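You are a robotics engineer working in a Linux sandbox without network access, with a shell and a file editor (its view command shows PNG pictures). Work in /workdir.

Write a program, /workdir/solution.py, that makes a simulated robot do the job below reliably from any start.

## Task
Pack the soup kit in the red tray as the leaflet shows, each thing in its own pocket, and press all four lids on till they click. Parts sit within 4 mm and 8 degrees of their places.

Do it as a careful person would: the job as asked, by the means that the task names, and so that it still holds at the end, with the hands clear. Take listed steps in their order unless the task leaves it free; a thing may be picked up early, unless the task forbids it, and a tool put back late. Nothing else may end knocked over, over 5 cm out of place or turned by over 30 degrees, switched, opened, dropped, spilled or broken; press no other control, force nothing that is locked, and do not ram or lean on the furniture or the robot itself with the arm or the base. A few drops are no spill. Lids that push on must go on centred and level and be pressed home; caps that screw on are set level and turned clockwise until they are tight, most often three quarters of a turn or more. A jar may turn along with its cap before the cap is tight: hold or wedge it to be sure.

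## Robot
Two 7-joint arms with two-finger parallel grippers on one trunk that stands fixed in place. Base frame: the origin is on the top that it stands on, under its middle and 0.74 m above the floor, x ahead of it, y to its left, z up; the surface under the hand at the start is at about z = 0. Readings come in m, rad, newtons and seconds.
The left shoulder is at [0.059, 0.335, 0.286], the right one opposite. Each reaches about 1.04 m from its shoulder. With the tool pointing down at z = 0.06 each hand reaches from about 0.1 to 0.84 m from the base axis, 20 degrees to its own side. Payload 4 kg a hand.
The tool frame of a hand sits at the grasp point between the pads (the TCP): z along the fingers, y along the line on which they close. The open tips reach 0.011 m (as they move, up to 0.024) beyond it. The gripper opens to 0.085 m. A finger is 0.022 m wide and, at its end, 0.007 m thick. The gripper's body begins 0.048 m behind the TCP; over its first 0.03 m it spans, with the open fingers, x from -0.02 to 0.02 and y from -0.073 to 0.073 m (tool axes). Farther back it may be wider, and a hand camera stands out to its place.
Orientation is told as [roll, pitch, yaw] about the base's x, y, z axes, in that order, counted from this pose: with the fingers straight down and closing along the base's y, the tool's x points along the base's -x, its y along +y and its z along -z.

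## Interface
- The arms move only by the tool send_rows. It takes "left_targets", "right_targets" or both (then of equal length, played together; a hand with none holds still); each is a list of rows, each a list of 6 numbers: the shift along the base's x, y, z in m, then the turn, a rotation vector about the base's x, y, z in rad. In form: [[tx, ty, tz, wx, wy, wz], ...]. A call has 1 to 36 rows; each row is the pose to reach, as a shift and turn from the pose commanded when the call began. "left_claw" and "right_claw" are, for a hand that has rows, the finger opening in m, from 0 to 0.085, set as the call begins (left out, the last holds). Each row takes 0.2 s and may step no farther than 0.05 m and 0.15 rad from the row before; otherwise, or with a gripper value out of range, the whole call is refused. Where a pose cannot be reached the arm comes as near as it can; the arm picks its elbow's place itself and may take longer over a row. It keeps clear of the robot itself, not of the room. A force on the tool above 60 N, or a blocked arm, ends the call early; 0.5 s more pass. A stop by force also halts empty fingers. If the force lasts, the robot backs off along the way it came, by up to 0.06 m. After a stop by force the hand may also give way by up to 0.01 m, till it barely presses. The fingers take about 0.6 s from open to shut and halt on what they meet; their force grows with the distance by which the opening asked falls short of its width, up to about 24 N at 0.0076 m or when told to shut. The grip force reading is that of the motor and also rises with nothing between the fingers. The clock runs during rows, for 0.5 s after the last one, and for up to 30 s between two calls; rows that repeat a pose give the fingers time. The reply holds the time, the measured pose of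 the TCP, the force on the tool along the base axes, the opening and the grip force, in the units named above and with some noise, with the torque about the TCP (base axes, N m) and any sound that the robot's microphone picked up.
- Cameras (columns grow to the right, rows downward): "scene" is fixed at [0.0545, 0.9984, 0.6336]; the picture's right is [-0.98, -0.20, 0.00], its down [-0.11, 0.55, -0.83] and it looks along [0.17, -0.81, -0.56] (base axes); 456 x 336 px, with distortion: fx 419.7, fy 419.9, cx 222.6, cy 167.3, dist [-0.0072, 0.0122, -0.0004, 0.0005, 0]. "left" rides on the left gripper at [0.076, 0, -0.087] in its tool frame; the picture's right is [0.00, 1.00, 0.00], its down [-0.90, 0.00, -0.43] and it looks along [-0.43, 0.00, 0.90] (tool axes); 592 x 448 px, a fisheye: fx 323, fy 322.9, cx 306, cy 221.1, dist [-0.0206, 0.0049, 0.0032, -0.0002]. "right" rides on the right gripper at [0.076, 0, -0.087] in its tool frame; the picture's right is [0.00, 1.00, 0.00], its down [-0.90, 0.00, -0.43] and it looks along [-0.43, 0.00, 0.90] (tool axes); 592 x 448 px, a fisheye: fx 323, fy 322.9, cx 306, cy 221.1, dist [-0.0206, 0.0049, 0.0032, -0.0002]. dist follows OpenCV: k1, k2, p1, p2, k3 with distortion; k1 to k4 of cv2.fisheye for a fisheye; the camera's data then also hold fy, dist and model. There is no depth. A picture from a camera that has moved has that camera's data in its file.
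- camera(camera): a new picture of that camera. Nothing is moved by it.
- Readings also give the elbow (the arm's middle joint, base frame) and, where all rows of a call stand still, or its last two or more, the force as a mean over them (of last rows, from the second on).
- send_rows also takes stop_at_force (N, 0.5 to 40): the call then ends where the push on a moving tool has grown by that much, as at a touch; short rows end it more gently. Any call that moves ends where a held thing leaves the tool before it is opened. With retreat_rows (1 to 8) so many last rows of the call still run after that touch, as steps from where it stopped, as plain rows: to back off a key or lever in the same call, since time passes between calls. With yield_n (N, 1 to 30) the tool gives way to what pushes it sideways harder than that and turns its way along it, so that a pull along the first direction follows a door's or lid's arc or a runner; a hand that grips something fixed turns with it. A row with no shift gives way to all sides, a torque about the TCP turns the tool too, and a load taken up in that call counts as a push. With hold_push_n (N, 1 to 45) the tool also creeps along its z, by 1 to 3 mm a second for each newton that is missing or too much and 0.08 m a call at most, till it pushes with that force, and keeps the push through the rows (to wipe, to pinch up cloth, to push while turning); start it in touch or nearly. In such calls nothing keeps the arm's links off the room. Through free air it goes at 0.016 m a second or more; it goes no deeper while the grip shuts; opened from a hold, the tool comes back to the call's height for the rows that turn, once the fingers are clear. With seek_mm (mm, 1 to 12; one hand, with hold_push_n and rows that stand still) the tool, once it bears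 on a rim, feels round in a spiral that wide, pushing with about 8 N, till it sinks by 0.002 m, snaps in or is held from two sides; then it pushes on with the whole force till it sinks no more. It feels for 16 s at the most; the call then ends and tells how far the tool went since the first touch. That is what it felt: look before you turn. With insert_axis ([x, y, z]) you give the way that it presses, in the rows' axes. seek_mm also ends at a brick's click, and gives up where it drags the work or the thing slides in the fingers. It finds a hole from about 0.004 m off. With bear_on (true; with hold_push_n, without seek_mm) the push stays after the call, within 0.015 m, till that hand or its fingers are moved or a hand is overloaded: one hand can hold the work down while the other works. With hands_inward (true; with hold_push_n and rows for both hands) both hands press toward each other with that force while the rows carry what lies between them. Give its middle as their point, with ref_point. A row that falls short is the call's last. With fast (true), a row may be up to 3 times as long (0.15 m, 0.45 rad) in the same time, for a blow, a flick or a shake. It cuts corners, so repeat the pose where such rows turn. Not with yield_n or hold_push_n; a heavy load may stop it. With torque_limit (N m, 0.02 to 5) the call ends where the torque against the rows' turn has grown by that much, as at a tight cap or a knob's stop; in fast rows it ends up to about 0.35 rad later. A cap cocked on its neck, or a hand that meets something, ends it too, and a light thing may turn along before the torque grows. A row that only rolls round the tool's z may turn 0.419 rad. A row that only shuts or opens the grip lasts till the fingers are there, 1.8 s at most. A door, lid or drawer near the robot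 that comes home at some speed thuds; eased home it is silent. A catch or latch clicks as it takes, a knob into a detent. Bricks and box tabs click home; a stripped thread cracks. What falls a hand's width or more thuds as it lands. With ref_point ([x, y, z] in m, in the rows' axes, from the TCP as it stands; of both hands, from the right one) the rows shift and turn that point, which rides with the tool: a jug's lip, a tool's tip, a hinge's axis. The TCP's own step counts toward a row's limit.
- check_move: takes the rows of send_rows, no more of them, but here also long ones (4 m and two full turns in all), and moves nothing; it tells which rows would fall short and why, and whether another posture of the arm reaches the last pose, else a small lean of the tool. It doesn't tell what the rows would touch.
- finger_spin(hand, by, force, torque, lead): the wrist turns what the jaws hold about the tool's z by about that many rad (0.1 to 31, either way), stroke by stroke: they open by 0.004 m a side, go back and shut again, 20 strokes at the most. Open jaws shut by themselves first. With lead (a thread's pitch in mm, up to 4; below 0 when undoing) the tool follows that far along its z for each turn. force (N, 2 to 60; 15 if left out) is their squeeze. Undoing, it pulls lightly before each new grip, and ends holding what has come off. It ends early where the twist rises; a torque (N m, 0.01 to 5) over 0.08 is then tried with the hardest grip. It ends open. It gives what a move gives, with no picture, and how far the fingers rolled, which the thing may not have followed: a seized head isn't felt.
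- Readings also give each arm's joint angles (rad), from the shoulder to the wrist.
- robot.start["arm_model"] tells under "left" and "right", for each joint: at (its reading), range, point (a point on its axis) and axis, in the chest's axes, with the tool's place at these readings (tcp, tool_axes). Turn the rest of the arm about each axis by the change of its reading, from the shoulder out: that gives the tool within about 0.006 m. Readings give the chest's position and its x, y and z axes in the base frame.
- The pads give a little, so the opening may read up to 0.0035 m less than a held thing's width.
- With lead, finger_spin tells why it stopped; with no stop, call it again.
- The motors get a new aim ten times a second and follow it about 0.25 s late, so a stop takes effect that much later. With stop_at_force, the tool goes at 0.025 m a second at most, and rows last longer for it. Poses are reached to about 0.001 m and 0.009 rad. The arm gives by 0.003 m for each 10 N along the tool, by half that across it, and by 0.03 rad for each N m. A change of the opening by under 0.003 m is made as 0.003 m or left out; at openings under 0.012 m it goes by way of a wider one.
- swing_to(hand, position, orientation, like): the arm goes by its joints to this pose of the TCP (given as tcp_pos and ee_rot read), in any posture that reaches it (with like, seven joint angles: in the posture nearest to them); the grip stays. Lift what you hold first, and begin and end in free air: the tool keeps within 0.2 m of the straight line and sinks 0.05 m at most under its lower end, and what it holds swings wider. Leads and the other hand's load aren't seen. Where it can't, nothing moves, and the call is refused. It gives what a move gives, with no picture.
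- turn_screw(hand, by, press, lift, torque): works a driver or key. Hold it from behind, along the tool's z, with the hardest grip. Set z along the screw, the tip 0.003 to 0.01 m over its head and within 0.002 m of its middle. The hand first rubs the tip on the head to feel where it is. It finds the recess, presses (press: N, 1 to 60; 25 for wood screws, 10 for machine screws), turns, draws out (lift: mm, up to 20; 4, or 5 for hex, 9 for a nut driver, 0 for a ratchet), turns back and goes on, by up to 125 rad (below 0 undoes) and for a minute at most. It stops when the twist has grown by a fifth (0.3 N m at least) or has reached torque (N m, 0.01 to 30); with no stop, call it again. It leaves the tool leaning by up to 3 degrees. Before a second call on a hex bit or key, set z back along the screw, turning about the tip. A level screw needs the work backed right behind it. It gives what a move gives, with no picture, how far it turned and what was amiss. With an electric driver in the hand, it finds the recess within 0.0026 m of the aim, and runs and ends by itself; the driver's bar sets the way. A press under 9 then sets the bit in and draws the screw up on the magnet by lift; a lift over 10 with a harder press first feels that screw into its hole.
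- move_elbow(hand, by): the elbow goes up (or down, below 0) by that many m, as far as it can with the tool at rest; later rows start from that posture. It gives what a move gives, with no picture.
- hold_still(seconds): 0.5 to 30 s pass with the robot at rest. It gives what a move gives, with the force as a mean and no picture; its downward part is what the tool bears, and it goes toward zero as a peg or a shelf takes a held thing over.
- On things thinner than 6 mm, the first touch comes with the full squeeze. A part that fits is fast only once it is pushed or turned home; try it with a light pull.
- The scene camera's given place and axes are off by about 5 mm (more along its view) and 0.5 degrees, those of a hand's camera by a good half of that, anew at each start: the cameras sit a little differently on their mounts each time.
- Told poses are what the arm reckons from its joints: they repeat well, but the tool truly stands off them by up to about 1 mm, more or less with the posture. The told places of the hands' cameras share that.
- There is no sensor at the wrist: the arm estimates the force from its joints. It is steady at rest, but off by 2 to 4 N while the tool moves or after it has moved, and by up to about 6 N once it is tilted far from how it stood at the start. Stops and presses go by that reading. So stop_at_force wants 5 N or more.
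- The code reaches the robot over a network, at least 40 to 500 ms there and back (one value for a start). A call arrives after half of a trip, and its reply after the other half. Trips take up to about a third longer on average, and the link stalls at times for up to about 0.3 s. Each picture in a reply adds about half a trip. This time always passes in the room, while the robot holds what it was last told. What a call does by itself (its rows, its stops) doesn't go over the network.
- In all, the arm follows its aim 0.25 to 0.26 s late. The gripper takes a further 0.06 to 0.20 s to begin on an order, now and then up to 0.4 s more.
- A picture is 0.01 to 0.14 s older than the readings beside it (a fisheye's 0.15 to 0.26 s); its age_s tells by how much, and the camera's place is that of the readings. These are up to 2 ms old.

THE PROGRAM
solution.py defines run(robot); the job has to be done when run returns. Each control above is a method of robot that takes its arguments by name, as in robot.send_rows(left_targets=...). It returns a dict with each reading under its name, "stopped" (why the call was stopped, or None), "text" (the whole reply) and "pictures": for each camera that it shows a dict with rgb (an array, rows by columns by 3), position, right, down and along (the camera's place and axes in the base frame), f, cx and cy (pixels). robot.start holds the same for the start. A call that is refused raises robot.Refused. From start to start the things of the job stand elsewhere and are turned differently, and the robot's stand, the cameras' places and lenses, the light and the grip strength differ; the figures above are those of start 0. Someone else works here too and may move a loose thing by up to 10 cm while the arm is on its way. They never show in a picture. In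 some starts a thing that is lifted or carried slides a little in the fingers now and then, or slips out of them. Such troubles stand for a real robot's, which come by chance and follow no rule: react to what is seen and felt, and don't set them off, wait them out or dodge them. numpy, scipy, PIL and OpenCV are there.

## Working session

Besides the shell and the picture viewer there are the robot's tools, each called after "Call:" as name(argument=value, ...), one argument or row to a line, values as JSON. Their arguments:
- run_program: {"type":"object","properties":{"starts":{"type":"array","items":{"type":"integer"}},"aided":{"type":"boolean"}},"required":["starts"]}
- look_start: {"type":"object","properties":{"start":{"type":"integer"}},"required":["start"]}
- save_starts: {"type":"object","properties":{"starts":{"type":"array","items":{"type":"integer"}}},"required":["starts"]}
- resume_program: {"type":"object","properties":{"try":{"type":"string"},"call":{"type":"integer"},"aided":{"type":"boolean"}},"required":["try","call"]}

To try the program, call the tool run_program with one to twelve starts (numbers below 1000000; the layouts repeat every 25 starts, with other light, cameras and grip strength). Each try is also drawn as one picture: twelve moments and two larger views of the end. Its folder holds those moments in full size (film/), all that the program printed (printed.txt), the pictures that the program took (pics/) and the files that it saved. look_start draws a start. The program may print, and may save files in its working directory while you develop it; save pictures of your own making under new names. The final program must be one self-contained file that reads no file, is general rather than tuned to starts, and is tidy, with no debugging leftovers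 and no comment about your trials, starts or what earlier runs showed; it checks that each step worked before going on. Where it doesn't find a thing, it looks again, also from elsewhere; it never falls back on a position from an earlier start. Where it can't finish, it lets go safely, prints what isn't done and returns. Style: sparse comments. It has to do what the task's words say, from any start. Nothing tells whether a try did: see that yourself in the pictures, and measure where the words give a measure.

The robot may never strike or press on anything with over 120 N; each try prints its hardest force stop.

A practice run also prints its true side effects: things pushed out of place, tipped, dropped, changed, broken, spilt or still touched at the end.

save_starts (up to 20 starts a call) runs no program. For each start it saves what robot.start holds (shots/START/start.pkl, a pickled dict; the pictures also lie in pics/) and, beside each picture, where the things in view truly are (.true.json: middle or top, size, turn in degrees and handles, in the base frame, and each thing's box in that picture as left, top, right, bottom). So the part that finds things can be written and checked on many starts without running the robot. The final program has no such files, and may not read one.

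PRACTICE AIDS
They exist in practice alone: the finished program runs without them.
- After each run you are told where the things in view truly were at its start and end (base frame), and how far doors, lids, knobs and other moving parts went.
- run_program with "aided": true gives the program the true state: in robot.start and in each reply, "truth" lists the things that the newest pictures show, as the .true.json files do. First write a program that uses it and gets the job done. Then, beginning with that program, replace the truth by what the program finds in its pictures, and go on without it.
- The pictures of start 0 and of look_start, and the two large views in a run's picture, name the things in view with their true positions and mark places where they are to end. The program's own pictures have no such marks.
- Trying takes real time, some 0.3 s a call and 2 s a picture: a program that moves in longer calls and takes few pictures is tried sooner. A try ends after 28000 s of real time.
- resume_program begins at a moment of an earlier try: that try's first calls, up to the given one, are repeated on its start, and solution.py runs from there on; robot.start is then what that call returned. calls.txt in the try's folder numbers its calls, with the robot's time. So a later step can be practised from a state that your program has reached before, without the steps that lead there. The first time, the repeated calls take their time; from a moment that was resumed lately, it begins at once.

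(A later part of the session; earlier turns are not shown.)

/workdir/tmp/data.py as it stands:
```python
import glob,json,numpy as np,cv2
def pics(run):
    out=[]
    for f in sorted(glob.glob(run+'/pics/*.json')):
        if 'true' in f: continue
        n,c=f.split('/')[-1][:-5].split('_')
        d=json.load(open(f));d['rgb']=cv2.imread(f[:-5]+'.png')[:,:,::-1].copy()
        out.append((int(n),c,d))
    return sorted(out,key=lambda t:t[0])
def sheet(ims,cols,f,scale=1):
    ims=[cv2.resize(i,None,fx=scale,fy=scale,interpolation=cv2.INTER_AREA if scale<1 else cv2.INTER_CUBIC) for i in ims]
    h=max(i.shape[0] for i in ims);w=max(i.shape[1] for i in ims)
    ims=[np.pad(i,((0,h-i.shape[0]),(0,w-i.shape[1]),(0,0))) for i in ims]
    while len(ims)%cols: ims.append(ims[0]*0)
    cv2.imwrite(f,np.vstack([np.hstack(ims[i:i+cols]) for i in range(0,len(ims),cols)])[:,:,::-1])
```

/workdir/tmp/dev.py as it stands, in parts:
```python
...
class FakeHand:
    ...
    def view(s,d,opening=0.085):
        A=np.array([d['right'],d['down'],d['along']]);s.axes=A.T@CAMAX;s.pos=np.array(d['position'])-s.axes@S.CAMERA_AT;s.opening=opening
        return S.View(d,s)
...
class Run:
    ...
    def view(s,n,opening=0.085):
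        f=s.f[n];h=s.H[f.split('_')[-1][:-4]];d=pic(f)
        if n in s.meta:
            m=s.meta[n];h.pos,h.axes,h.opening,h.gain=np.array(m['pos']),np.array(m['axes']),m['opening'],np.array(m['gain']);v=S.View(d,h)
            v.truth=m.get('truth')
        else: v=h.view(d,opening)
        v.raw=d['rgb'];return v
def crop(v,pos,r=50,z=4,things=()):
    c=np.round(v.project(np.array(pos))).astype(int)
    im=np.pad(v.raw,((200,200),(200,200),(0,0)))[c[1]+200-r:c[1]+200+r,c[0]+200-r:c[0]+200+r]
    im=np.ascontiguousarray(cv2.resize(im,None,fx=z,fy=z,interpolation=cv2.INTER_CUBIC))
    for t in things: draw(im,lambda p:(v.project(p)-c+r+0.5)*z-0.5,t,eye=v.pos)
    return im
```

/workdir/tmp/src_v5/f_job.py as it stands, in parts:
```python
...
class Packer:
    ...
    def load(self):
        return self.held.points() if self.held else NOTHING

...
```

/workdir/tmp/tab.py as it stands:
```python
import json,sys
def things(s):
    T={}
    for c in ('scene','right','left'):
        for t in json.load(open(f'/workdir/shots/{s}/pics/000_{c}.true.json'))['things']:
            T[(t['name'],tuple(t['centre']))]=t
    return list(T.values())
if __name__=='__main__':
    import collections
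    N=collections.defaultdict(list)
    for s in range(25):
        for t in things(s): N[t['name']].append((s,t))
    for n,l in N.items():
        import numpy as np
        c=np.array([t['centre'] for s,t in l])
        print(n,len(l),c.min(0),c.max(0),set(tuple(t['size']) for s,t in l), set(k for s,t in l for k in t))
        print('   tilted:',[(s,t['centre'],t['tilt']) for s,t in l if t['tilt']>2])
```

```bash
cd /workdir; awk '$1>=185 && $1<=270' runs/049_start114/log.txt | cut -c1-260; echo ======; awk '$1>=845 && $1<=1500' runs/049_start121/log.txt | grep -v -E "settle|grip 85" | cut -c1-230
```

```text
 187  349.1     track_tray 382.3 171.7 0.02 
 187  349.1     fit in check_pocket <blue pot [429.9 129.4  26. ] tilt 0 yaw 90 s0.88> moved [-0.4 -0.4  0. ] colour 0.17 
 187  349.1     fit in check_pocket <blue pot [430.  129.6  25.7] tilt 2 yaw 90 s0.88> moved [ 0.1  0.2 -0.3] colour 0.18 
 187  349.1  transfer 3
 187  349.1   plan [<left off [ 3.   0.  19.4] pitch 0>, [[ 254.1 -118.    33.9], ax(yaw -90 slant 0)], True] 
 187  349.1   use left
 190  357.8   grip 58.0 -> at [329.9 539.7 299.7] ax(yaw -90 slant 6) F [-0.1 -1.  -0.2] open 58.5/0.1N 
 193  363.8   locate <pot lid [ 254.7 -115.5   14.5] tilt 0 yaw 0 s0.69> 
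 193  363.8   plan [<left off [ 3.   0.  19.4] pitch 0>, [[ 254.7 -118.5   33.9], ax(yaw -90 slant 0)], True] 
 193  363.8   pick <pot lid [ 254.7 -115.5   14.5] tilt 0 yaw 0 s0.69> <left off [ 3.   0.  19.4] pitch 0> [ 254.7 -118.5   33.9] ax(yaw -90 slant 0)
 194  366.3    grip 58.0 -> at [ 254.4 -191.    97.6] ax(yaw -90 slant 0) F [-0.8  0.   0.8] open 58.5/0.1N 
 195  367.7    settle err [ 0.2  0.  -0.2] 
 197  368.5    fit in pick <pot lid [ 254.  -115.2   14.5] tilt 0 yaw 0 s0.72> moved [-0.6  0.3  0. ] colour 0.00 
 198  374.8    lower True to [ 254.7 -118.5   33.9] at [ 254.3 -118.4   33.9] ax(yaw -90 slant 0) F [-0.6 -0.7  0.2] open 58.5/0.0N 
 198  374.8    settle err [-0.4  0.1 -0. ] 
 199  376.6    grip 0.0 -> at [ 254.3 -118.4   34. ] ax(yaw -90 slant 0) F [-0.6 -0.7  0. ] open 45.3/31.7N 
 200  378.8   press_on 3
 201  382.8    STOPPED stopped in row 18 (left hand): the held thing left the tool; the commanded pose is now the measured one
 201  382.8  PRINT Trouble: stopped in row 18 (left hand): the held thing left the tool; the commanded pose is now the measured one
 201  382.8  recover
 202  384.4  survey [-12.1  17.6   0. ]
 204  389.6   grip 85.0 -> at [330.4 540.4 300. ] ax(yaw -90 slant 6) F [-0.2 -0.2 -0.9] open 85.2/0.1N 
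 205  391.6   grip 85.0 -> at [ 400.5 -399.5  300.8] ax(yaw -180 slant 0) F [-1.1  0.2  0.9] open 85.2/0.0N 
 266  506.6     found 16 of 16 trli(419,-83,31)0.60 li(384,460,23)0.79 eg(543,517,11)0.78 blba(137,279,13)0.75 blba(231,481,23)0.73 blba(230,406,23)0.72 to(392,403,22)0.72 to(380,339,22)0.69 du(472,329,24)0.63 du(507,423,24)0.56 whba(311,333,23)0.82 whba(153,4
 266  506.6  transfer 3
 266  506.6  PRINT Trouble: the pot lid is out of reach
 266  506.6  recover
 267  538.4  survey [  4.6 -28.5   0. ]
 270  542.7   grip 85.0 -> at [329.8 540.2 300. ] ax(yaw -90 slant 6) F [ 0.1 -0.1 -0.4] open 85.2/0.0N 
======
 845 1513.8    grip 42.0 -> at [543.6 446.3  86.6] ax(yaw 94 slant 17) F [-0.5  0.6 -0.8] open 41.6/0.0N 
 849 1521.6    fit in pick <dumpling [542.9 463.3  14. ] tilt 180 yaw 180 s0.45> moved [-0.6 -0.2  0. ] colour 0.03 
 851 1529.4    lower True to [534.  473.   27.4] at [534.  473.3  27.4] ax(yaw 135 slant 45) F [0.2 1.1 1.5] open 41.6/0.0N 
 853 1532.4     STOPPED stopped in row 5 (left hand): the held thing left the tool; the commanded pose is now the measured one
 853 1532.4    grip 30.5 -> at [533.8 473.2  26.9] ax(yaw 135 slant 45) F [0.8 2.3 0.1] open 30.7/0.0N 
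 854 1534.0    grip 28.5 -> at [533.8 473.2  27.1] ax(yaw 135 slant 45) F [0.7 2.3 0.7] open 28.3/1.2N 
 857 1538.0   set_aside <dumpling [543.5 463.5  14. ] tilt 180 yaw 180 s0.31>
 866 1553.8    bring [[370.  403.1  39.7], ax(yaw -90 slant 45)] 
 868 1560.6     STOPPED stopped in row 3 (left hand): the held thing left the tool; the commanded pose is now the measured one
 868 1560.6  PRINT Trouble: stopped in row 3 (left hand): the held thing left the tool; the commanded pose is now the measured one
 868 1560.6  recover
 868 1560.6   set_aside <dumpling [543.5 463.5  14. ] tilt 180 yaw 180 s0.31>
 876 1569.5    bring [[370.  403.1  39.7], ax(yaw -90 slant 45)] 
 878 1576.3    lower True to [370.  403.1  39.7] at [369.8 402.8  39.6] ax(yaw -90 slant 45) F [1.  2.1 2.6] open 28.1/1.3N 
 878 1576.3    let_go
 879 1578.1     grip 33.0 -> at [370.  402.7  39.7] ax(yaw -90 slant 45) F [0.3 2.3 1.7] open 32.8/0.0N 
 881 1582.5  survey [-12.1  17.6   0. ]
 946 1706.4     found 4 of 4 trli(419,-83,31)0.58 eg(436,486,21)0.84 li(311,552,13)0.83 du(380,390,24)t89 0.39
 946 1706.4  transfer 15
 946 1706.4   plan [<left off [ 0.  0. 19.] pitch 56>, [[390.7 390.   40.6], ax(yaw 178 slant 34)], False] 
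 946 1706.4   use left
 947 1719.5   grip 42.0 -> at [317.8 385.4 217.2] ax(yaw -90 slant 14) F [-0.9  1.6 -0.2] open 42.4/0.0N 
 964 1748.7   locate <dumpling [381.1 390.6  24. ] tilt 180 yaw 180 s0.26> cpu 2.2
 964 1748.7   plan [<left off [ 0.  0. 19.] pitch 135>, [[381.1 404.   37.4], ax(yaw -90 slant 45)], False] 
 964 1748.7   pick <dumpling [381.1 390.6  24. ] tilt 180 yaw 180 s0.26> <left off [ 0.  0. 19.] pitch 135> [381.1 404.   37.4] ax(yaw -90 slant 45)
 965 1753.0    grip 42.0 -> at [373.6 255.7  87. ] ax(yaw -92 slant 34) F [ 1.2  1.2 -0.7] open 42.4/0.0N 
 971 1760.8    fit in pick <dumpling [381.  394.3  24. ] tilt 180 yaw 180 s0.26> moved [-0.1  3.7  0. ] colour 0.16 
 973 1768.5    lower True to [381.1 404.   37.4] at [381.2 403.7  37.4] ax(yaw -90 slant 45) F [0.1 1.6 1.8] open 42.4/0.1N 
 974 1770.3    grip 30.5 -> at [381.2 403.7  37.3] ax(yaw -90 slant 45) F [0.1 1.6 1.8] open 30.4/0.1N 
 975 1771.9    grip 28.2 -> at [381.2 403.7  37.3] ax(yaw -90 slant 45) F [0.2 1.7 1.8] open 27.6/0.3N 
 978 1775.3    grip 25.0 -> at [381.1 403.8  37.4] ax(yaw -90 slant 45) F [-0.2  1.8  2.3] open 25.2/2.2N 
 981 1779.2   set_aside <dumpling [381.1 390.6  24. ] tilt 180 yaw 180 s0.26>
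 984 1790.8    bring [[366.7 351.6  39.2], ax(yaw 60 slant 45)] 
 986 1797.6    lower True to [366.7 351.6  39.2] at [366.7 351.5  39.3] ax(yaw 60 slant 45) F [-0.1  0.6  1.6] open 25.2/2.0N 
 986 1797.6    let_go
 987 1799.4     grip 33.0 -> at [366.7 351.5  39.3] ax(yaw 60 slant 45) F [-0.1  0.6  1.7] open 32.8/0.1N 
 988 1802.2  transfer 15
 988 1802.2   plan [<left off [ 0.  0. 19.] pitch 90>, [[360. 340.  45.], ax(yaw 60 slant 0)], False] cpu 4.7
 988 1802.2   use left
 989 1808.7   grip 42.0 -> at [366.7 351.6  86.4] ax(yaw 60 slant 45) F [0.5 0.7 0.9] open 42.1/0.0N 
1007 1834.6   locate <dumpling [359. 339.  24.] tilt 180 yaw 180 s0.30> 
1007 1834.6   plan [<left off [ 0.  0. 19.] pitch 135>, [[365.7 350.6  37.4], ax(yaw 60 slant 45)], False] 
1007 1834.6   pick <dumpling [359. 339.  24.] tilt 180 yaw 180 s0.30> <left off [ 0.  0. 19.] pitch 135> [365.7 350.6  37.4] ax(yaw 60 slant 45)
1008 1839.1    grip 42.0 -> at [365.8 336.3  93.8] ax(yaw -30 slant 0) F [1.  1.2 0.6] open 42.1/0.1N 
1018 1858.7    fit in pick <dumpling [358.8 341.2  24. ] tilt 180 yaw 180 s0.56> moved [-0.2  2.2  0. ] colour 0.03 
1020 1865.6    lower True to [365.7 350.6  37.4] at [366.2 350.8  37.5] ax(yaw 60 slant 45) F [0.3 0.9 1.2] open 42.1/0.1N 
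1021 1867.4    grip 30.5 -> at [366.2 350.9  37.5] ax(yaw 61 slant 45) F [-0.6  1.4  1.5] open 30.7/0.0N 
1022 1869.0    grip 28.5 -> at [366.2 350.9  37.5] ax(yaw 61 slant 45) F [-0.7  1.4  1.5] open 28.1/0.0N 
1025 1872.3    grip 25.5 -> at [366.2 350.9  37.6] ax(yaw 61 slant 45) F [-0.6  1.4  1.6] open 25.2/0.9N 
1028 1876.1   set_aside <dumpling [359. 339.  24.] tilt 180 yaw 180 s0.30>
1031 1886.9    bring [[360.  403.6  39.9], ax(yaw -90 slant 45)] 
1033 1893.7    lower True to [360.  403.6  39.9] at [360.  403.   40.3] ax(yaw -90 slant 45) F [0.1 1.4 2.3] open 24.7/0.1N 
1033 1893.7    let_go
1034 1895.6     grip 33.0 -> at [359.9 403.   40.3] ax(yaw -90 slant 45) F [0.  1.4 2.3] open 32.8/0.1N 
1035 1898.4  transfer 15
1035 1898.4   plan [<left off [ 0.  0. 25.] pitch 56>, [[360.  376.   46.7], ax(yaw 90 slant 34)], False] cpu 4.8
1035 1898.4   use left
1036 1905.2   grip 42.0 -> at [360.4 403.2  86.5] ax(yaw -90 slant 45) F [-0.5  0.2  1.9] open 42.1/0.0N 
1055 1938.2  PRINT Trouble: the dumpling is not where it was
1055 1938.2  recover
1056 1940.1  survey [  4.6 -28.5   0. ]
1121 2063.6     found 4 of 4 trli(418,-83,31)0.57 eg(436,486,21)0.84 li(311,552,13)0.80 du(357,339,24)t89 0.43
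1121 2063.6  transfer 15
1121 2063.6   plan [<left off [ 0.  0. 25.] pitch 56>, [[372.8 337.8  44.8], ax(yaw 143 slant 37)], False] cpu 4.3
1121 2063.6   use left
1122 2082.3   grip 42.0 -> at [334.5 339.1 216.5] ax(yaw -90 slant 14) F [0.7 0.5 0.3] open 42.4/0.1N 
1143 2117.0   locate <dumpling [358.1 339.6  24. ] tilt 180 yaw 180 s0.24> cpu 2.1
1143 2117.0   plan [<left off [ 0.  0. 19.] pitch 135>, [[361.6 352.5  37.4], ax(yaw 75 slant 45)], False] 
1143 2117.0   pick <dumpling [358.1 339.6  24. ] tilt 180 yaw 180 s0.24> <left off [ 0.  0. 19.] pitch 135> [361.6 352.5  37.4] ax(yaw 75 slant 45)
1144 2122.0    grip 42.0 -> at [306.7 215.3  87.6] ax(yaw -113 slant 34) F [ 2.  -0.1 -0.5] open 42.4/0.0N 
1151 2137.8    fit in pick <dumpling [359.2 341.3  24. ] tilt 180 yaw 180 s0.59> moved [1.1 1.7 0. ] colour 0.02 
1153 2144.7    lower True to [361.6 352.5  37.4] at [361.5 352.5  38. ] ax(yaw 75 slant 45) F [1.1 2.1 1.4] open 42.4/0.2N 
1154 2146.4    grip 30.5 -> at [361.5 352.5  37.9] ax(yaw 75 slant 45) F [1.1 2.1 1.4] open 30.4/0.1N 
1155 2148.1    grip 28.2 -> at [361.5 352.5  37.9] ax(yaw 75 slant 45) F [1.1 2.1 1.4] open 27.3/0.0N 
1158 2151.3    grip 24.7 -> at [361.5 352.6  38.1] ax(yaw 75 slant 45) F [1.  2.2 2.4] open 24.7/1.5N 
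1161 2155.2   set_aside <dumpling [358.1 339.6  24. ] tilt 180 yaw 180 s0.24>
1166 2167.2    bring [[360.  404.1  39.5], ax(yaw -90 slant 45)] 
1168 2174.0     STOPPED stopped in row 3 (left hand): the held thing left the tool; the commanded pose is now the measured one
1168 2174.0  PRINT Trouble: stopped in row 3 (left hand): the held thing left the tool; the commanded pose is now the measured one
1168 2174.0  recover
1168 2174.0   set_aside <dumpling [358.1 339.6  24. ] tilt 180 yaw 180 s0.24>
1172 2178.7    bring [[360.  404.1  39.5], ax(yaw -90 slant 45)] 
1174 2185.6    lower True to [360.  404.1  39.5] at [359.9 403.7  40.2] ax(yaw -90 slant 45) F [1.6 0.9 1.9] open 24.7/1.4N 
1174 2185.6    let_go
1175 2187.6     grip 33.0 -> at [360.1 403.9  39.8] ax(yaw -90 slant 45) F [1.9 0.2 0.7] open 33.5/0.0N 
1177 2192.0  survey [ 4.6 28.5  0. ]
1242 2315.4     found 4 of 4 trli(418,-82,31)0.59 eg(436,486,21)0.85 li(311,552,13)0.82 du(361,389,24)t89 0.52
1242 2315.4  transfer 15
1242 2315.4   plan [<left off [ 0.  0. 19.] pitch 90>, [[361.6 389.4  43.8], ax(yaw 178 slant 0)], False] cpu 5.0
1242 2315.4   use left
1243 2334.4   grip 42.0 -> at [334.7 396.3 216.5] ax(yaw -90 slant 14) F [1.4 0.1 0.5] open 42.1/0.1N 
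1264 2369.3   locate <dumpling [362.  389.5  24. ] tilt 180 yaw 180 s0.21> 
1264 2369.3   plan [<left off [ 0.  0. 19.] pitch 135>, [[362.  403.   37.4], ax(yaw -90 slant 45)], False] 
1264 2369.3   pick <dumpling [362.  389.5  24. ] tilt 180 yaw 180 s0.21> <left off [ 0.  0. 19.] pitch 135> [362.  403.   37.4] ax(yaw -90 slant 45)
1265 2372.9    grip 42.0 -> at [362.2 403.3  92.1] ax(yaw -92 slant 17) F [1.1 0.7 1.3] open 42.1/0.1N 
1269 2376.5    fit in pick <dumpling [361.7 393.7  24. ] tilt 180 yaw 180 s0.27> moved [-0.3  4.2  0. ] colour 0.17 
1271 2383.8    lower True to [362.  403.   37.4] at [362.2 402.8  37.2] ax(yaw -90 slant 45) F [1.7 1.8 1.4] open 42.1/0.0N 
1272 2385.6    grip 30.5 -> at [362.1 402.7  37.6] ax(yaw -90 slant 45) F [0.8 0.9 2.3] open 31.2/0.0N 
1273 2387.2    grip 29.0 -> at [362.1 402.7  37.6] ax(yaw -90 slant 45) F [0.7 0.8 2.6] open 28.3/0.1N 
1276 2390.6    grip 25.7 -> at [362.1 402.7  37.7] ax(yaw -90 slant 45) F [0.6 1.  2.5] open 25.5/1.7N 
1279 2394.4   set_aside <dumpling [362.  389.5  24. ] tilt 180 yaw 180 s0.21>
1282 2404.6    bring [[363.5 363.2  39.2], ax(yaw 75 slant 45)] 
1284 2411.4    lower True to [363.5 363.2  39.2] at [362.9 363.6  39.3] ax(yaw 75 slant 45) F [-0.3  1.2  1.5] open 25.5/1.1N 
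1284 2411.4    let_go
1285 2413.2     grip 33.0 -> at [362.9 363.6  39.2] ax(yaw 75 slant 45) F [0.2 0.6 1.6] open 33.5/0.0N 
1286 2416.1  transfer 15
1286 2416.1   plan [<left off [ 0.  0. 19.] pitch 56>, [[357.3 339.7  41.8], ax(yaw 75 slant 34)], False] cpu 3.1
1286 2416.1   use left
1287 2420.9   grip 42.0 -> at [362.6 363.2  87.2] ax(yaw 75 slant 45) F [1.2 0.7 0.8] open 42.4/0.2N 
1306 2449.6   locate <dumpling [357.9 349.8  24. ] tilt 180 yaw 180 s0.28> 
1306 2449.6   plan [<left off [ 0.  0. 19.] pitch 135>, [[361.4 362.8  37.4], ax(yaw 75 slant 45)], False] 
1306 2449.6   pick <dumpling [357.9 349.8  24. ] tilt 180 yaw 180 s0.28> <left off [ 0.  0. 19.] pitch 135> [361.4 362.8  37.4] ax(yaw 75 slant 45)
1307 2453.5    grip 42.0 -> at [366.5 347.9  94. ] ax(yaw -15 slant 0) F [1.  1.2 0.4] open 42.4/0.1N 
1313 2470.0    fit in pick <dumpling [357.2 351.4  24. ] tilt 180 yaw 180 s0.58> moved [-0.8  1.6  0. ] colour 0.02 
1315 2476.9    lower True to [361.4 362.8  37.4] at [361.4 362.9  37.2] ax(yaw 75 slant 45) F [0.  0.3 1.4] open 42.4/0.0N 
1316 2478.7    grip 30.5 -> at [361.3 362.7  37.1] ax(yaw 75 slant 45) F [-0.4  0.4  2.3] open 30.4/0.2N 
1317 2480.3    grip 28.2 -> at [361.4 362.7  37.1] ax(yaw 75 slant 45) F [-0.2  0.3  2.4] open 27.6/0.1N 
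1320 2483.7    grip 25.0 -> at [361.3 362.7  37.1] ax(yaw 75 slant 45) F [0.1 0.4 2.1] open 23.9/1.0N 
1322 2485.3  PRINT Trouble: the dumpling was missed
1322 2485.3  recover
1323 2487.1   grip 28.9 -> at [361.3 362.7  37. ] ax(yaw 75 slant 45) F [0.1 0.4 2. ] open 28.9/0.0N 
1324 2489.3  survey [-12.1 -17.6   0. ]
1390 2620.5     found 4 of 4 trli(419,-83,31)0.57 eg(436,486,21)0.84 li(311,552,13)0.81 du(355,351,24)t89 0.52
1390 2620.5  transfer 15
1390 2620.5   plan [<left off [ 0.  0. 25.] pitch 45>, [[374.2 350.5  41.9], ax(yaw -32 slant 47)], False] cpu 4.0
1390 2620.5   use left
1391 2639.0   grip 42.0 -> at [317.6 350.8 217.2] ax(yaw -90 slant 14) F [ 1.2  0.7 -0.2] open 42.4/0.1N 
1410 2667.0   locate <dumpling [356.3 351.3  24. ] tilt 180 yaw 180 s0.31> 
1410 2667.0   plan [<left off [ 0.  0. 19.] pitch 135>, [[365.8 360.8  37.4], ax(yaw 45 slant 45)], False] 
1410 2667.0   pick <dumpling [356.3 351.3  24. ] tilt 180 yaw 180 s0.31> <left off [ 0.  0. 19.] pitch 135> [365.8 360.8  37.4] ax(yaw 45 slant 45)
1411 2671.4    grip 42.0 -> at [314.8 223.5  87.1] ax(yaw -108 slant 35) F [ 1.7  0.7 -0.5] open 42.4/0.0N 
1416 2685.4    fit in pick <dumpling [356.4 353.6  24. ] tilt 180 yaw 180 s0.53> moved [0.1 2.3 0. ] colour 0.02 
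1418 2692.3    lower True to [365.8 360.8  37.4] at [365.9 361.1  37.4] ax(yaw 45 slant 45) F [ 0.9 -0.7  1.8] open 42.4/0.1N 
1419 2694.1    grip 30.5 -> at [365.9 361.1  37.4] ax(yaw 45 slant 45) F [ 1.  -0.7  1.9] open 31.2/1.2N 
1420 2695.9    grip 29.0 -> at [365.9 361.2  37.5] ax(yaw 45 slant 45) F [ 0.8 -0.6  2.1] open 29.1/3.1N 
1423 2699.7   set_aside <dumpling [356.3 351.3  24. ] tilt 180 yaw 180 s0.31>
1432 2717.7    bring [[360.  403.5  39.7], ax(yaw -90 slant 45)] 
1434 2724.5    lower True to [360.  403.5  39.7] at [360.2 404.   39.7] ax(yaw -90 slant 45) F [0.2 0.9 1. ] open 29.1/2.5N 
1434 2724.5    let_go
1435 2726.3     grip 33.0 -> at [360.2 404.   39.6] ax(yaw -90 slant 45) F [-0.1  1.3  1.9] open 32.5/0.0N 
1436 2729.2  transfer 15
1436 2729.2   plan [<left off [ 0.  0. 25.] pitch 56>, [[360.  376.   46.7], ax(yaw 90 slant 34)], False] cpu 4.9
1436 2729.2   use left
1437 2735.9   grip 42.0 -> at [359.8 403.1  86.5] ax(yaw -90 slant 45) F [-0.4  2.9  0.7] open 42.4/0.0N 
1456 2767.9   locate <dumpling [357.8 391.1  24. ] tilt 180 yaw 180 s0.24> 
1456 2767.9   plan [<left off [ 0.  0. 19.] pitch 135>, [[361.2 404.1  37.4], ax(yaw 75 slant 45)], False] 
1456 2767.9   pick <dumpling [357.8 391.1  24. ] tilt 180 yaw 180 s0.24> <left off [ 0.  0. 19.] pitch 135> [361.2 404.1  37.4] ax(yaw 75 slant 45)
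1457 2772.5    grip 42.0 -> at [366.7 388.3  94.1] ax(yaw -15 slant 0) F [0.2 1.7 0.9] open 42.4/0.0N 
1469 2794.2    fit in pick <dumpling [359.7 390.7  24. ] tilt 180 yaw 180 s0.58> moved [ 2.  -0.4  0. ] colour 0.02 
1471 2801.1    lower True to [361.2 404.1  37.4] at [361.6 403.7  37.6] ax(yaw 75 slant 45) F [0.5 0.5 1.7] open 42.4/0.0N 
1472 2802.9    grip 30.5 -> at [361.6 403.7  37.5] ax(yaw 75 slant 45) F [0.5 0.5 1.7] open 30.4/0.1N 
1473 2804.5    grip 28.2 -> at [361.6 403.8  37.5] ax(yaw 75 slant 45) F [0.5 0.4 1.8] open 27.6/0.7N 
1476 2807.9    grip 25.0 -> at [361.6 403.8  37.6] ax(yaw 75 slant 45) F [0.4 0.5 1.9] open 24.7/3.0N 
1479 2812.0   set_aside <dumpling [357.8 391.1  24. ] tilt 180 yaw 180 s0.24>
1482 2820.9    bring [[363.5 413.2  39.2], ax(yaw -105 slant 45)] 
1484 2827.8     STOPPED stopped in row 3 (left hand): the held thing left the tool; the commanded pose is now the measured one
1484 2827.8  PRINT Trouble: stopped in row 3 (left hand): the held thing left the tool; the commanded pose is now the measured one
1484 2827.8  recover
1484 2827.8   set_aside <dumpling [357.8 391.1  24. ] tilt 180 yaw 180 s0.24>
1486 2830.6    bring [[363.5 413.2  39.2], ax(yaw -105 slant 45)] 
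1488 2837.4    lower True to [363.5 413.2  39.2] at [363.4 413.8  40. ] ax(yaw -105 slant 45) F [-0.1  3.1  3. ] open 23.9/1.0N 
1488 2837.4    let_go
1489 2839.2     grip 33.0 -> at [362.9 412.8  39.7] ax(yaw -105 slant 45) F [0.  1.  0.5] open 32.8/0.0N 
1491 2843.6  survey [15.  0.  0.]
```

View /workdir/runs/049_start114/film.png

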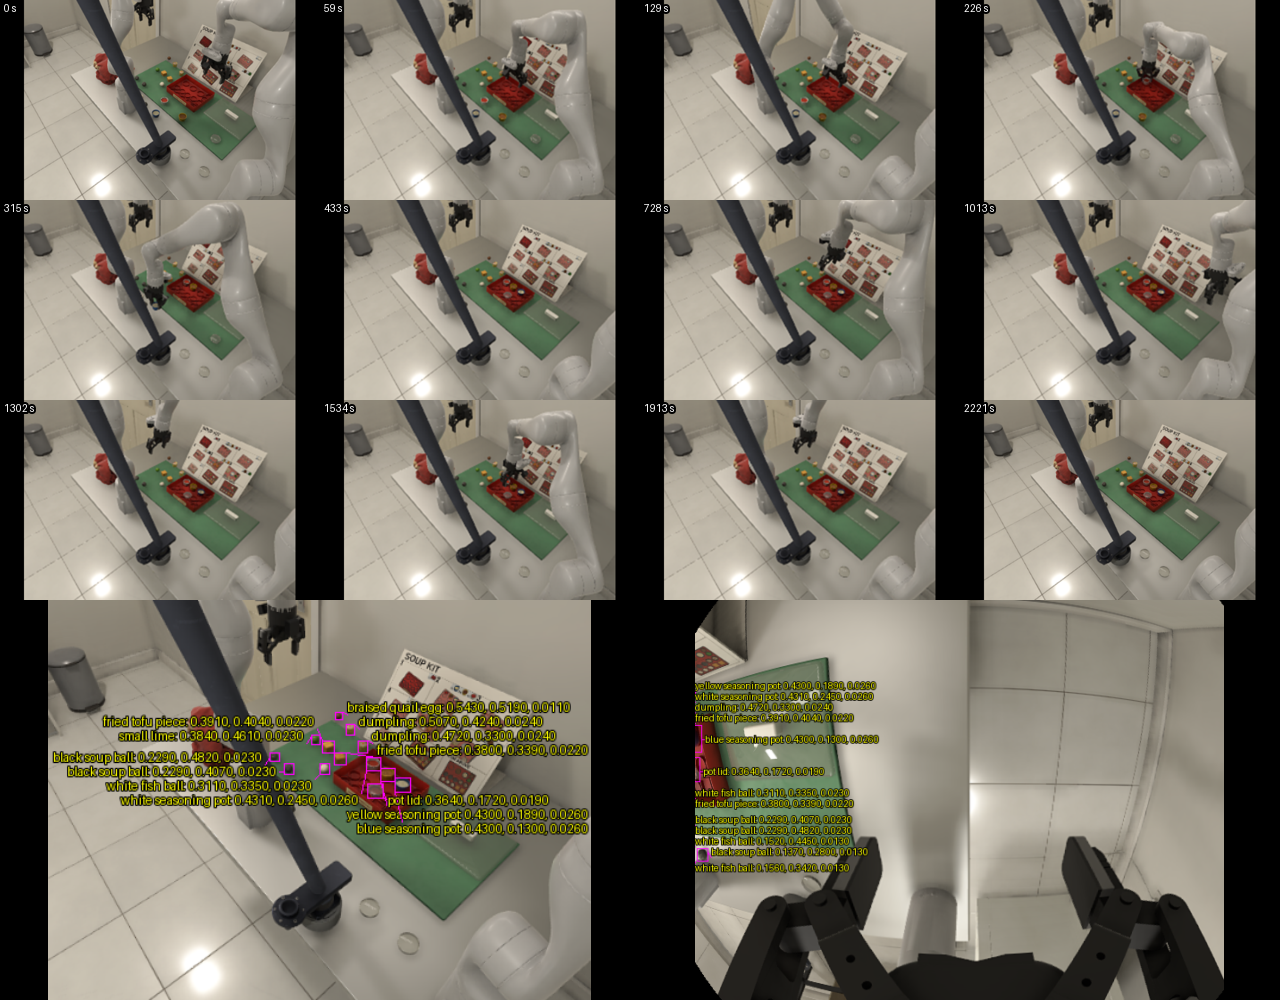

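```bash
cd /workdir/tmp && python3 - <<'E'
from dev import *
import json
for s in range(25):
    T={}
    for f in glob.glob('/workdir/shots/%d/pics/*.true.json'%s):
        d=json.load(open(f))
        for o in (d if isinstance(d,list) else d['things']): T[(o['name'],tuple(o['centre']))]=o['tilt']
    print(s,[(n.split()[-1] if 'ball' not in n else n.split()[0],c,t) for (n,c),t in T.items() if t>3])
R=Run('/workdir/runs/049_start121')
ims=[]
for a,b,p in ((800,852,(.545,.464,.014)),(947,972,(.381,.390,.024)),(989,1019,(.359,.339,.024)),(1036,1055,(.359,.39,.024))):
    row=[crop(R.view(n),p,r=45,z=2) for n in R.meta if a<n<=b][:7]
    ims.append(np.hstack(row+[0*row[0]]*(7-len(row))))
cv2.imwrite('o.png',np.vstack(ims)[:,:,::-1])
E
awk '$1>=810 && $1<=846' ../runs/049_start121/log.txt | cut -c1-200
```

```text
0 [('piece', (0.524, 0.426, 0.018), 22), ('lime', (0.322, 0.546, 0.013), 108)]
1 [('lime', (0.328, 0.566, 0.013), 143), ('egg', (0.55, 0.453, 0.011), 142)]
2 [('pot', (0.179, 0.098, 0.018), 24)]
3 [('dumpling', (0.443, 0.553, 0.014), 88), ('lime', (0.316, 0.556, 0.013), 108)]
4 [('piece', (0.525, 0.42, 0.018), 27), ('lime', (0.369, 0.534, 0.013), 44)]
5 [('dumpling', (0.532, 0.447, 0.014), 88)]
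6 [('egg', (0.561, 0.527, 0.012), 45), ('lid', (0.178, -0.025, 0.011), 16)]
7 [('egg', (0.474, 0.583, 0.012), 45)]
8 [('dumpling', (0.537, 0.304, 0.015), 88), ('lid', (0.184, -0.1, 0.012), 20)]
9 [('lime', (0.348, 0.592, 0.013), 76), ('egg', (0.574, 0.419, 0.012), 45), ('pot', (0.183, 0.264, 0.02), 32)]
10 [('egg', (0.561, 0.509, 0.011), 142), ('lid', (0.188, -0.007, 0.013), 23)]
11 [('dumpling', (0.478, 0.556, 0.015), 88)]
12 []
13 [('piece', (0.524, 0.415, 0.018), 20)]
14 [('egg', (0.543, 0.519, 0.011), 107)]
15 [('dumpling', (0.515, 0.501, 0.014), 88), ('egg', (0.436, 0.501, 0.011), 107)]
16 [('pot', (0.181, 0.239, 0.019), 27)]
17 []
18 [('black', (0.174, 0.201, 0.013), 52), ('dumpling', (0.446, 0.454, 0.014), 88)]
19 [('dumpling', (0.462, 0.455, 0.014), 88), ('lid', (0.178, 0.023, 0.011), 16)]
20 []
21 [('piece', (0.503, 0.534, 0.017), 26), ('dumpling', (0.545, 0.464, 0.014), 88), ('lime', (0.313, 0.553, 0.013), 108), ('pot', (0.179, -0.078, 0.018), 24)]
22 [('dumpling', (0.479, 0.455, 0.014), 88), ('egg', (0.529, 0.313, 0.011), 76)]
23 [('egg', (0.483, 0.571, 0.011), 107)]
24 [('pot', (0.179, -0.036, 0.018), 24)]
 813 1453.2     settle err [-0.3  0.3 -0.5] 
 813 1453.2    bring [[369.9  88.6  46.7], ax(yaw -120 slant 0)] 
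 814 1457.8    lower True to [369.9  88.6  56.7] at [369.8  88.5  56.9] ax(yaw -120 slant 0) F [0.8 1.3 1.2] open 28.1/0.9N 
 814 1457.8    settle err [-0.1 -0.1  0.2] 
 815 1460.0    lower True to [369.9  88.6  46.7] at [370.   88.1  46.4] ax(yaw -120 slant 0) F [0.8 0.4 0.7] open 28.1/0.6N 
 815 1460.0    let_go
 816 1461.8     grip 33.0 -> at [370.   88.1  46.3] ax(yaw -120 slant 0) F [0.1 0.7 0.1] open 32.8/0.0N 
 817 1464.2    inspect 14
 824 1469.8     track_tray 381.8 172.6 0.08 
 824 1469.8     fit in check_pocket <dumpling [369.5  89.6  27. ] tilt 0 yaw 90 s0.68> moved [-0.5  1.   0. ] colour 0.12 
 824 1469.8     fit in check_pocket <dumpling [369.7  90.3  28.2] tilt 6 yaw 90 s0.71> moved [0.3 0.7 1.2] colour 0.42 
 824 1469.8  transfer 15
 824 1469.8   plan [<left off [ 0.  0. 19.] pitch 90>, [[542.6 464.4  33.8], ax(yaw -176 slant 0)], False] cpu 2.9
 824 1469.8   use left
 825 1474.9   grip 42.0 -> at [368.1  82.1  95.1] ax(yaw -105 slant 0) F [-0.9  0.4  0.2] open 41.6/0.0N 
 844 1510.1   locate <dumpling [543.5 463.5  14. ] tilt 180 yaw 180 s0.31> 
 844 1510.1   plan [<left off [ 0.  0. 19.] pitch 135>, [[534.  473.   27.4], ax(yaw 135 slant 45)], False] 
 844 1510.1   pick <dumpling [543.5 463.5  14. ] tilt 180 yaw 180 s0.31> <left off [ 0.  0. 19.] pitch 135> [534.  473.   27.4] ax(yaw 135 slant 45)
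 845 1513.8    grip 42.0 -> at [543.6 446.3  86.6] ax(yaw 94 slant 17) F [-0.5  0.6 -0.8] open 41.6/0.0N 
```

View /workdir/tmp/o.png

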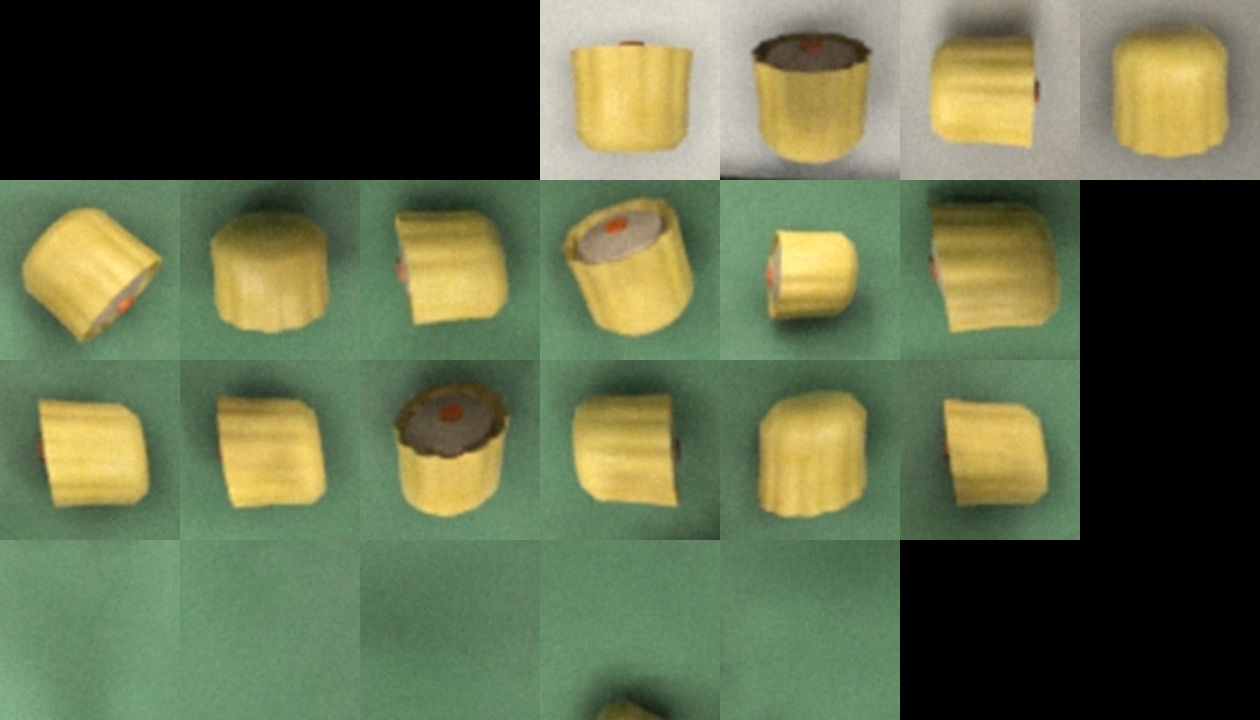

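```bash
cd /workdir && awk '$1>=1500' runs/049_start121/log.txt | grep -E "lower False|STOPPED|HEARD|[3-9]\.[0-9]N|[0-9][0-9]\.[0-9]N" | cut -c1-200; echo; awk '$1>=790 && $1<=990' runs/049_start108/log.txt | grep -v -E "settle|grip 85|check_pocket|track" | cut -c1-200; echo; grep -E "locate <dumpling|fit in pick <dumpling" runs/04[469]_*/log.txt | grep -v 049_start121 | grep -v "tilt 0 " | cut -c1-200
```

```text
2511 4951.8    grip 24.7 -> at [357.2 374.4  38.1] ax(yaw 75 slant 45) F [0.1 0.7 2.1] open 24.4/3.5N 
2522 4975.1    lower True to [360.  404.   39.7] at [359.3 403.9  39.8] ax(yaw -90 slant 45) F [ 0.   0.4 -0.7] open 24.4/3.3N 

 803 1638.1   locate <dumpling [535.7 304.9  14.8] tilt 90 yaw 0 s0.42> cpu 2.0
 803 1638.1   plan [<left off [ 0.  0. 25.] pitch 90>, [[535.6 317.4  36.5], ax(yaw 0 slant 30)], False] 
 803 1638.1   pick <dumpling [535.7 304.9  14.8] tilt 90 yaw 0 s0.42> <left off [ 0.  0. 25.] pitch 90> [535.6 317.4  36.5] ax(yaw 0 slant 30)
 804 1643.2    grip 42.0 -> at [534.1 310.5  84.9] ax(yaw 106 slant 0) F [ 1.6  0.1 -0.5] open 42.0/0.0N 
 816 1668.2    fit in pick <dumpling [536.5 305.3  14.8] tilt 90 yaw 0 s0.42> moved [0.8 0.4 0. ] colour 0.17 
 818 1678.0    lower True to [535.6 317.4  36.5] at [535.3 317.1  35.9] ax(yaw 0 slant 30) F [2.2 0.2 0.4] open 42.0/0.1N 
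 819 1680.3    grip 30.5 -> at [535.4 317.2  36.1] ax(yaw 0 slant 30) F [2.3 0.1 0.6] open 30.0/0.4N 
 820 1682.1    grip 27.8 -> at [535.6 317.3  36.5] ax(yaw 0 slant 30) F [ 2.1 -0.1  0.1] open 27.6/0.6N 
 823 1686.9   set_aside <dumpling [535.7 304.9  14.8] tilt 90 yaw 0 s0.42>
 828 1706.6    bring [[370.3 240.   51. ], ax(yaw 0 slant 0)] 
 830 1714.0    lower True to [370.3 240.   51. ] at [370.  239.9  51.2] ax(yaw 0 slant 0) F [ 1.6  0.7 -0.5] open 27.3/0.0N 
 830 1714.0    let_go
 831 1716.1     grip 33.0 -> at [370.1 239.9  51.3] ax(yaw 0 slant 0) F [ 1.5  0.8 -0.5] open 33.3/0.1N 
 832 1718.7  transfer 15
 832 1718.7   plan [<left off [ 0.  0. 19.] pitch 56>, [[380.6 240.   41.8], ax(yaw 180 slant 34)], False] cpu 2.2
 832 1718.7   use left
 833 1723.2   grip 42.0 -> at [370.2 240.3  86. ] ax(yaw 0 slant 0) F [2.  0.5 1. ] open 42.0/0.0N 
 854 1772.2  PRINT Trouble: the dumpling is not where it was
 854 1772.2  recover
 855 1774.7  survey [-12.1  17.6   0. ]
 921 1925.7     found 4 of 4 trli(418,-181,31)0.63 eg(459,353,21)0.82 li(348,299,23)0.78 du(463,274,24)t89 0.46
 921 1925.7  transfer 15
 921 1925.7   plan [<left off [ 3.  0. 25.] pitch 56>, [[455.5 266.1  47.2], ax(yaw 43 slant 34)], False] cpu 4.8
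 921 1925.7   use left
 922 1944.5   grip 42.0 -> at [317.9 385.6 216.9] ax(yaw -90 slant 14) F [0.9 0.7 2.2] open 42.3/0.0N 
 942 1985.5   locate <dumpling [465.  273.5  24.8] tilt 90 yaw -135 s0.45> 
 942 1985.5   plan [<left off [ 0.  0. 25.] pitch 56>, [[458.8 259.9  44.8], ax(yaw 35 slant 37)], False] cpu 4.1
 942 1985.5   pick <dumpling [465.  273.5  24.8] tilt 90 yaw -135 s0.45> <left off [ 0.  0. 25.] pitch 56> [458.8 259.9  44.8] ax(yaw 35 slant 37)
 943 1993.1    grip 42.0 -> at [474.6 262.7 136.4] ax(yaw -47 slant 34) F [3.2 0.2 0.8] open 42.3/0.1N 
 943 1993.1    ROUTE cost [0.  0.1 0.5 0.9 inf inf inf inf 1.  0.6 0.3 0.  0.  0.  0.  0.  0.  0.  0.  0. ] at [474.6 262.7 136.4] ax(yaw -47 slant 34) F [3.2 0.2 0.8] open 42.3/0.1N to [468.  250.6  
 951 2012.3    fit in pick <dumpling [464.7 272.8  24.8] tilt 90 yaw -135 s0.70> moved [-0.3 -0.7  0. ] colour 0.41 
 953 2021.3    lower True to [458.8 259.9  44.8] at [458.2 260.4  45.2] ax(yaw 35 slant 36) F [2.6 0.3 1.6] open 42.3/0.1N 
 954 2023.3    grip 30.5 -> at [458.7 259.5  44.9] ax(yaw 34 slant 36) F [1.3 0.5 3.2] open 30.3/0.1N 
 955 2025.3    grip 28.1 -> at [458.7 259.5  45. ] ax(yaw 34 slant 36) F [1.4 0.4 3.3] open 27.9/0.8N 
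 958 2029.8   set_aside <dumpling [465.  273.5  24.8] tilt 90 yaw -135 s0.45>
 960 2035.5    bring [[388.1 250.4  39.4], ax(yaw 30 slant 56)] 
 962 2043.0    lower True to [388.1 250.4  39.4] at [388.1 250.6  39.9] ax(yaw 30 slant 56) F [ 0.6 -2.2 -1.2] open 27.6/1.5N 
 962 2043.0    let_go
 963 2045.1     grip 33.0 -> at [388.1 250.7  39.9] ax(yaw 30 slant 56) F [ 0.6 -2.2 -1. ] open 32.4/0.1N 
 964 2048.0  transfer 15
 964 2048.0   plan [<left off [ 0.  0. 19.] pitch 0>, [[370. 240.  44.], ax(yaw 30 slant 0)], True] 
 964 2048.0   use left
 965 2050.2   grip 42.0 -> at [388.  251.1  84.3] ax(yaw 30 slant 56) F [ 1.9 -2.7 -2. ] open 41.7/0.1N 
 968 2054.2   locate <dumpling [369.2 239.3  24. ] tilt 0 yaw 0 s0.74> 
 968 2054.2   plan [<left off [ 0.  0. 19.] pitch 0>, [[369.2 239.3  43. ], ax(yaw 30 slant 0)], True] 
 968 2054.2   pick <dumpling [369.2 239.3  24. ] tilt 0 yaw 0 s0.74> <left off [ 0.  0. 19.] pitch 0> [369.2 239.3  43. ] ax(yaw 30 slant 0)
 969 2056.7    grip 42.0 -> at [435.6 277.8 108.1] ax(yaw 30 slant 1) F [ 0.7 -1.   0.5] open 41.7/0.2N 
 972 2059.4    fit in pick <dumpling [368.7 239.2  24. ] tilt 0 yaw 0 s0.72> moved [-0.5 -0.1  0. ] colour 0.19 
 973 2065.2    lower True to [369.2 239.3  43. ] at [369.4 239.4  43.5] ax(yaw 30 slant 0) F [ 1.  -0.2  1.6] open 41.7/0.0N 
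 974 2067.3    grip 30.5 -> at [369.4 239.4  43.6] ax(yaw 30 slant 0) F [ 0.9 -0.1  1.6] open 30.9/0.1N 
 975 2069.2    grip 28.7 -> at [369.5 239.4  43.8] ax(yaw 30 slant 0) F [ 1.  -0.2  2.2] open 27.9/1.2N 
 978 2073.9   put_in 15
 981 2077.6    fit in check_hold <dumpling [428.3 103.9  92.9] tilt 0 yaw 45 s0.56> moved [ 0.   0.  -0.5] colour 0.57 
 982 2080.3    bring [[369.9  30.1  47.7], ax(yaw 45 slant 0)] 
 983 2085.4    lower True to [369.9  30.1  57.7] at [369.6  30.4  57.6] ax(yaw 45 slant 0) F [1.1 1.1 1.3] open 27.9/0.9N 
 984 2088.0    lower True to [369.9  30.1  47.7] at [370.3  29.6  47.6] ax(yaw 45 slant 0) F [1.  0.2 2. ] open 27.9/1.1N 
 984 2088.0    let_go
 985 2090.2     grip 33.0 -> at [370.3  29.6  47.7] ax(yaw 45 slant 0) F [1.1 0.1 2.2] open 32.7/0.0N 
 986 2092.8    inspect 15

runs/044_start11/log.txt: 759 1335.4   locate <dumpling [476.8 555.1  14.8] tilt 90 yaw 89 s0.37> | true dumpling [1.2 0.9 0.2] cpu 2.2
runs/044_start11/log.txt: 763 1346.2    fit in pick <dumpling [477.4 555.9  14.8] tilt 90 yaw 89 s0.67> moved [0.6 0.8 0. ] colour 0.38  | true dumpling [0.6 0.1 0.2]
runs/044_start15/log.txt: 698 1324.2   locate <dumpling [513.  499.8  14.8] tilt 90 yaw 82 s0.40> | true dumpling [ 2.   1.2 -0.8] 
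runs/044_start15/log.txt: 702 1334.7    fit in pick <dumpling [513.7 501.7  14.8] tilt 90 yaw 82 s0.62> moved [0.7 1.8 0. ] colour 0.44  | true dumpling [ 1.3 -0.7 -0.8]
runs/044_start19/log.txt: 858 1633.8   locate <dumpling [461.4 454.2  14.8] tilt 90 yaw 95 s0.39> | true dumpling [ 0.6  0.8 -0.8] 
runs/044_start19/log.txt: 862 1644.4    fit in pick <dumpling [461.6 455.   14.8] tilt 90 yaw 95 s0.69> moved [0.2 0.8 0. ] colour 0.34  | true dumpling [ 0.4 -0.  -0.8]
runs/044_start3/log.txt: 882 1577.1   locate <dumpling [443.1 551.9  14.8] tilt 90 yaw 91 s0.36> | true dumpling [-0.1  1.1 -0.8] cpu 2.3
runs/044_start3/log.txt: 887 1588.6    fit in pick <dumpling [443.  553.   14.8] tilt 90 yaw 91 s0.68> moved [-0.2  1.1  0. ] colour 0.34  | true dumpling [ 0.   0.  -0.8]
runs/046_start105/log.txt: 744 1538.0   locate <dumpling [531.4 446.9  14.8] tilt 90 yaw 55 s0.30> 
runs/046_start105/log.txt: 752 1555.6    fit in pick <dumpling [532.6 448.1  14.8] tilt 90 yaw 55 s0.62> moved [1.2 1.2 0. ] colour 0.51 
runs/046_start110/log.txt: 957 1946.3   locate <dumpling [505.7 402.   21.3] tilt 2 yaw -0 s0.67> 
runs/046_start110/log.txt: 966 1960.6    fit in pick <dumpling [505.5 402.7  21.3] tilt 2 yaw -0 s0.70> moved [-0.1  0.7  0. ] colour 0.10 
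runs/046_start118/log.txt: 758 1393.2   locate <dumpling [447.1 454.   14.8] tilt 90 yaw 91 s0.33> 
runs/046_start118/log.txt: 763 1405.3    fit in pick <dumpling [446.7 455.5  14.8] tilt 90 yaw 91 s0.64> moved [-0.4  1.5  0. ] colour 0.40 
runs/049_start108/log.txt: 803 1638.1   locate <dumpling [535.7 304.9  14.8] tilt 90 yaw 0 s0.42> cpu 2.0
runs/049_start108/log.txt: 816 1668.2    fit in pick <dumpling [536.5 305.3  14.8] tilt 90 yaw 0 s0.42> moved [0.8 0.4 0. ] colour 0.17 
runs/049_start108/log.txt: 942 1985.5   locate <dumpling [465.  273.5  24.8] tilt 90 yaw -135 s0.45> 
runs/049_start108/log.txt: 951 2012.3    fit in pick <dumpling [464.7 272.8  24.8] tilt 90 yaw -135 s0.70> moved [-0.3 -0.7  0. ] colour 0.41 
runs/049_start122/log.txt: 786 1650.2   locate <dumpling [478.4 454.   14.8] tilt 90 yaw 88 s0.34> 
runs/049_start122/log.txt: 790 1661.9    fit in pick <dumpling [478.2 455.1  14.8] tilt 90 yaw 88 s0.70> moved [-0.2  1.1  0. ] colour 0.31 
```

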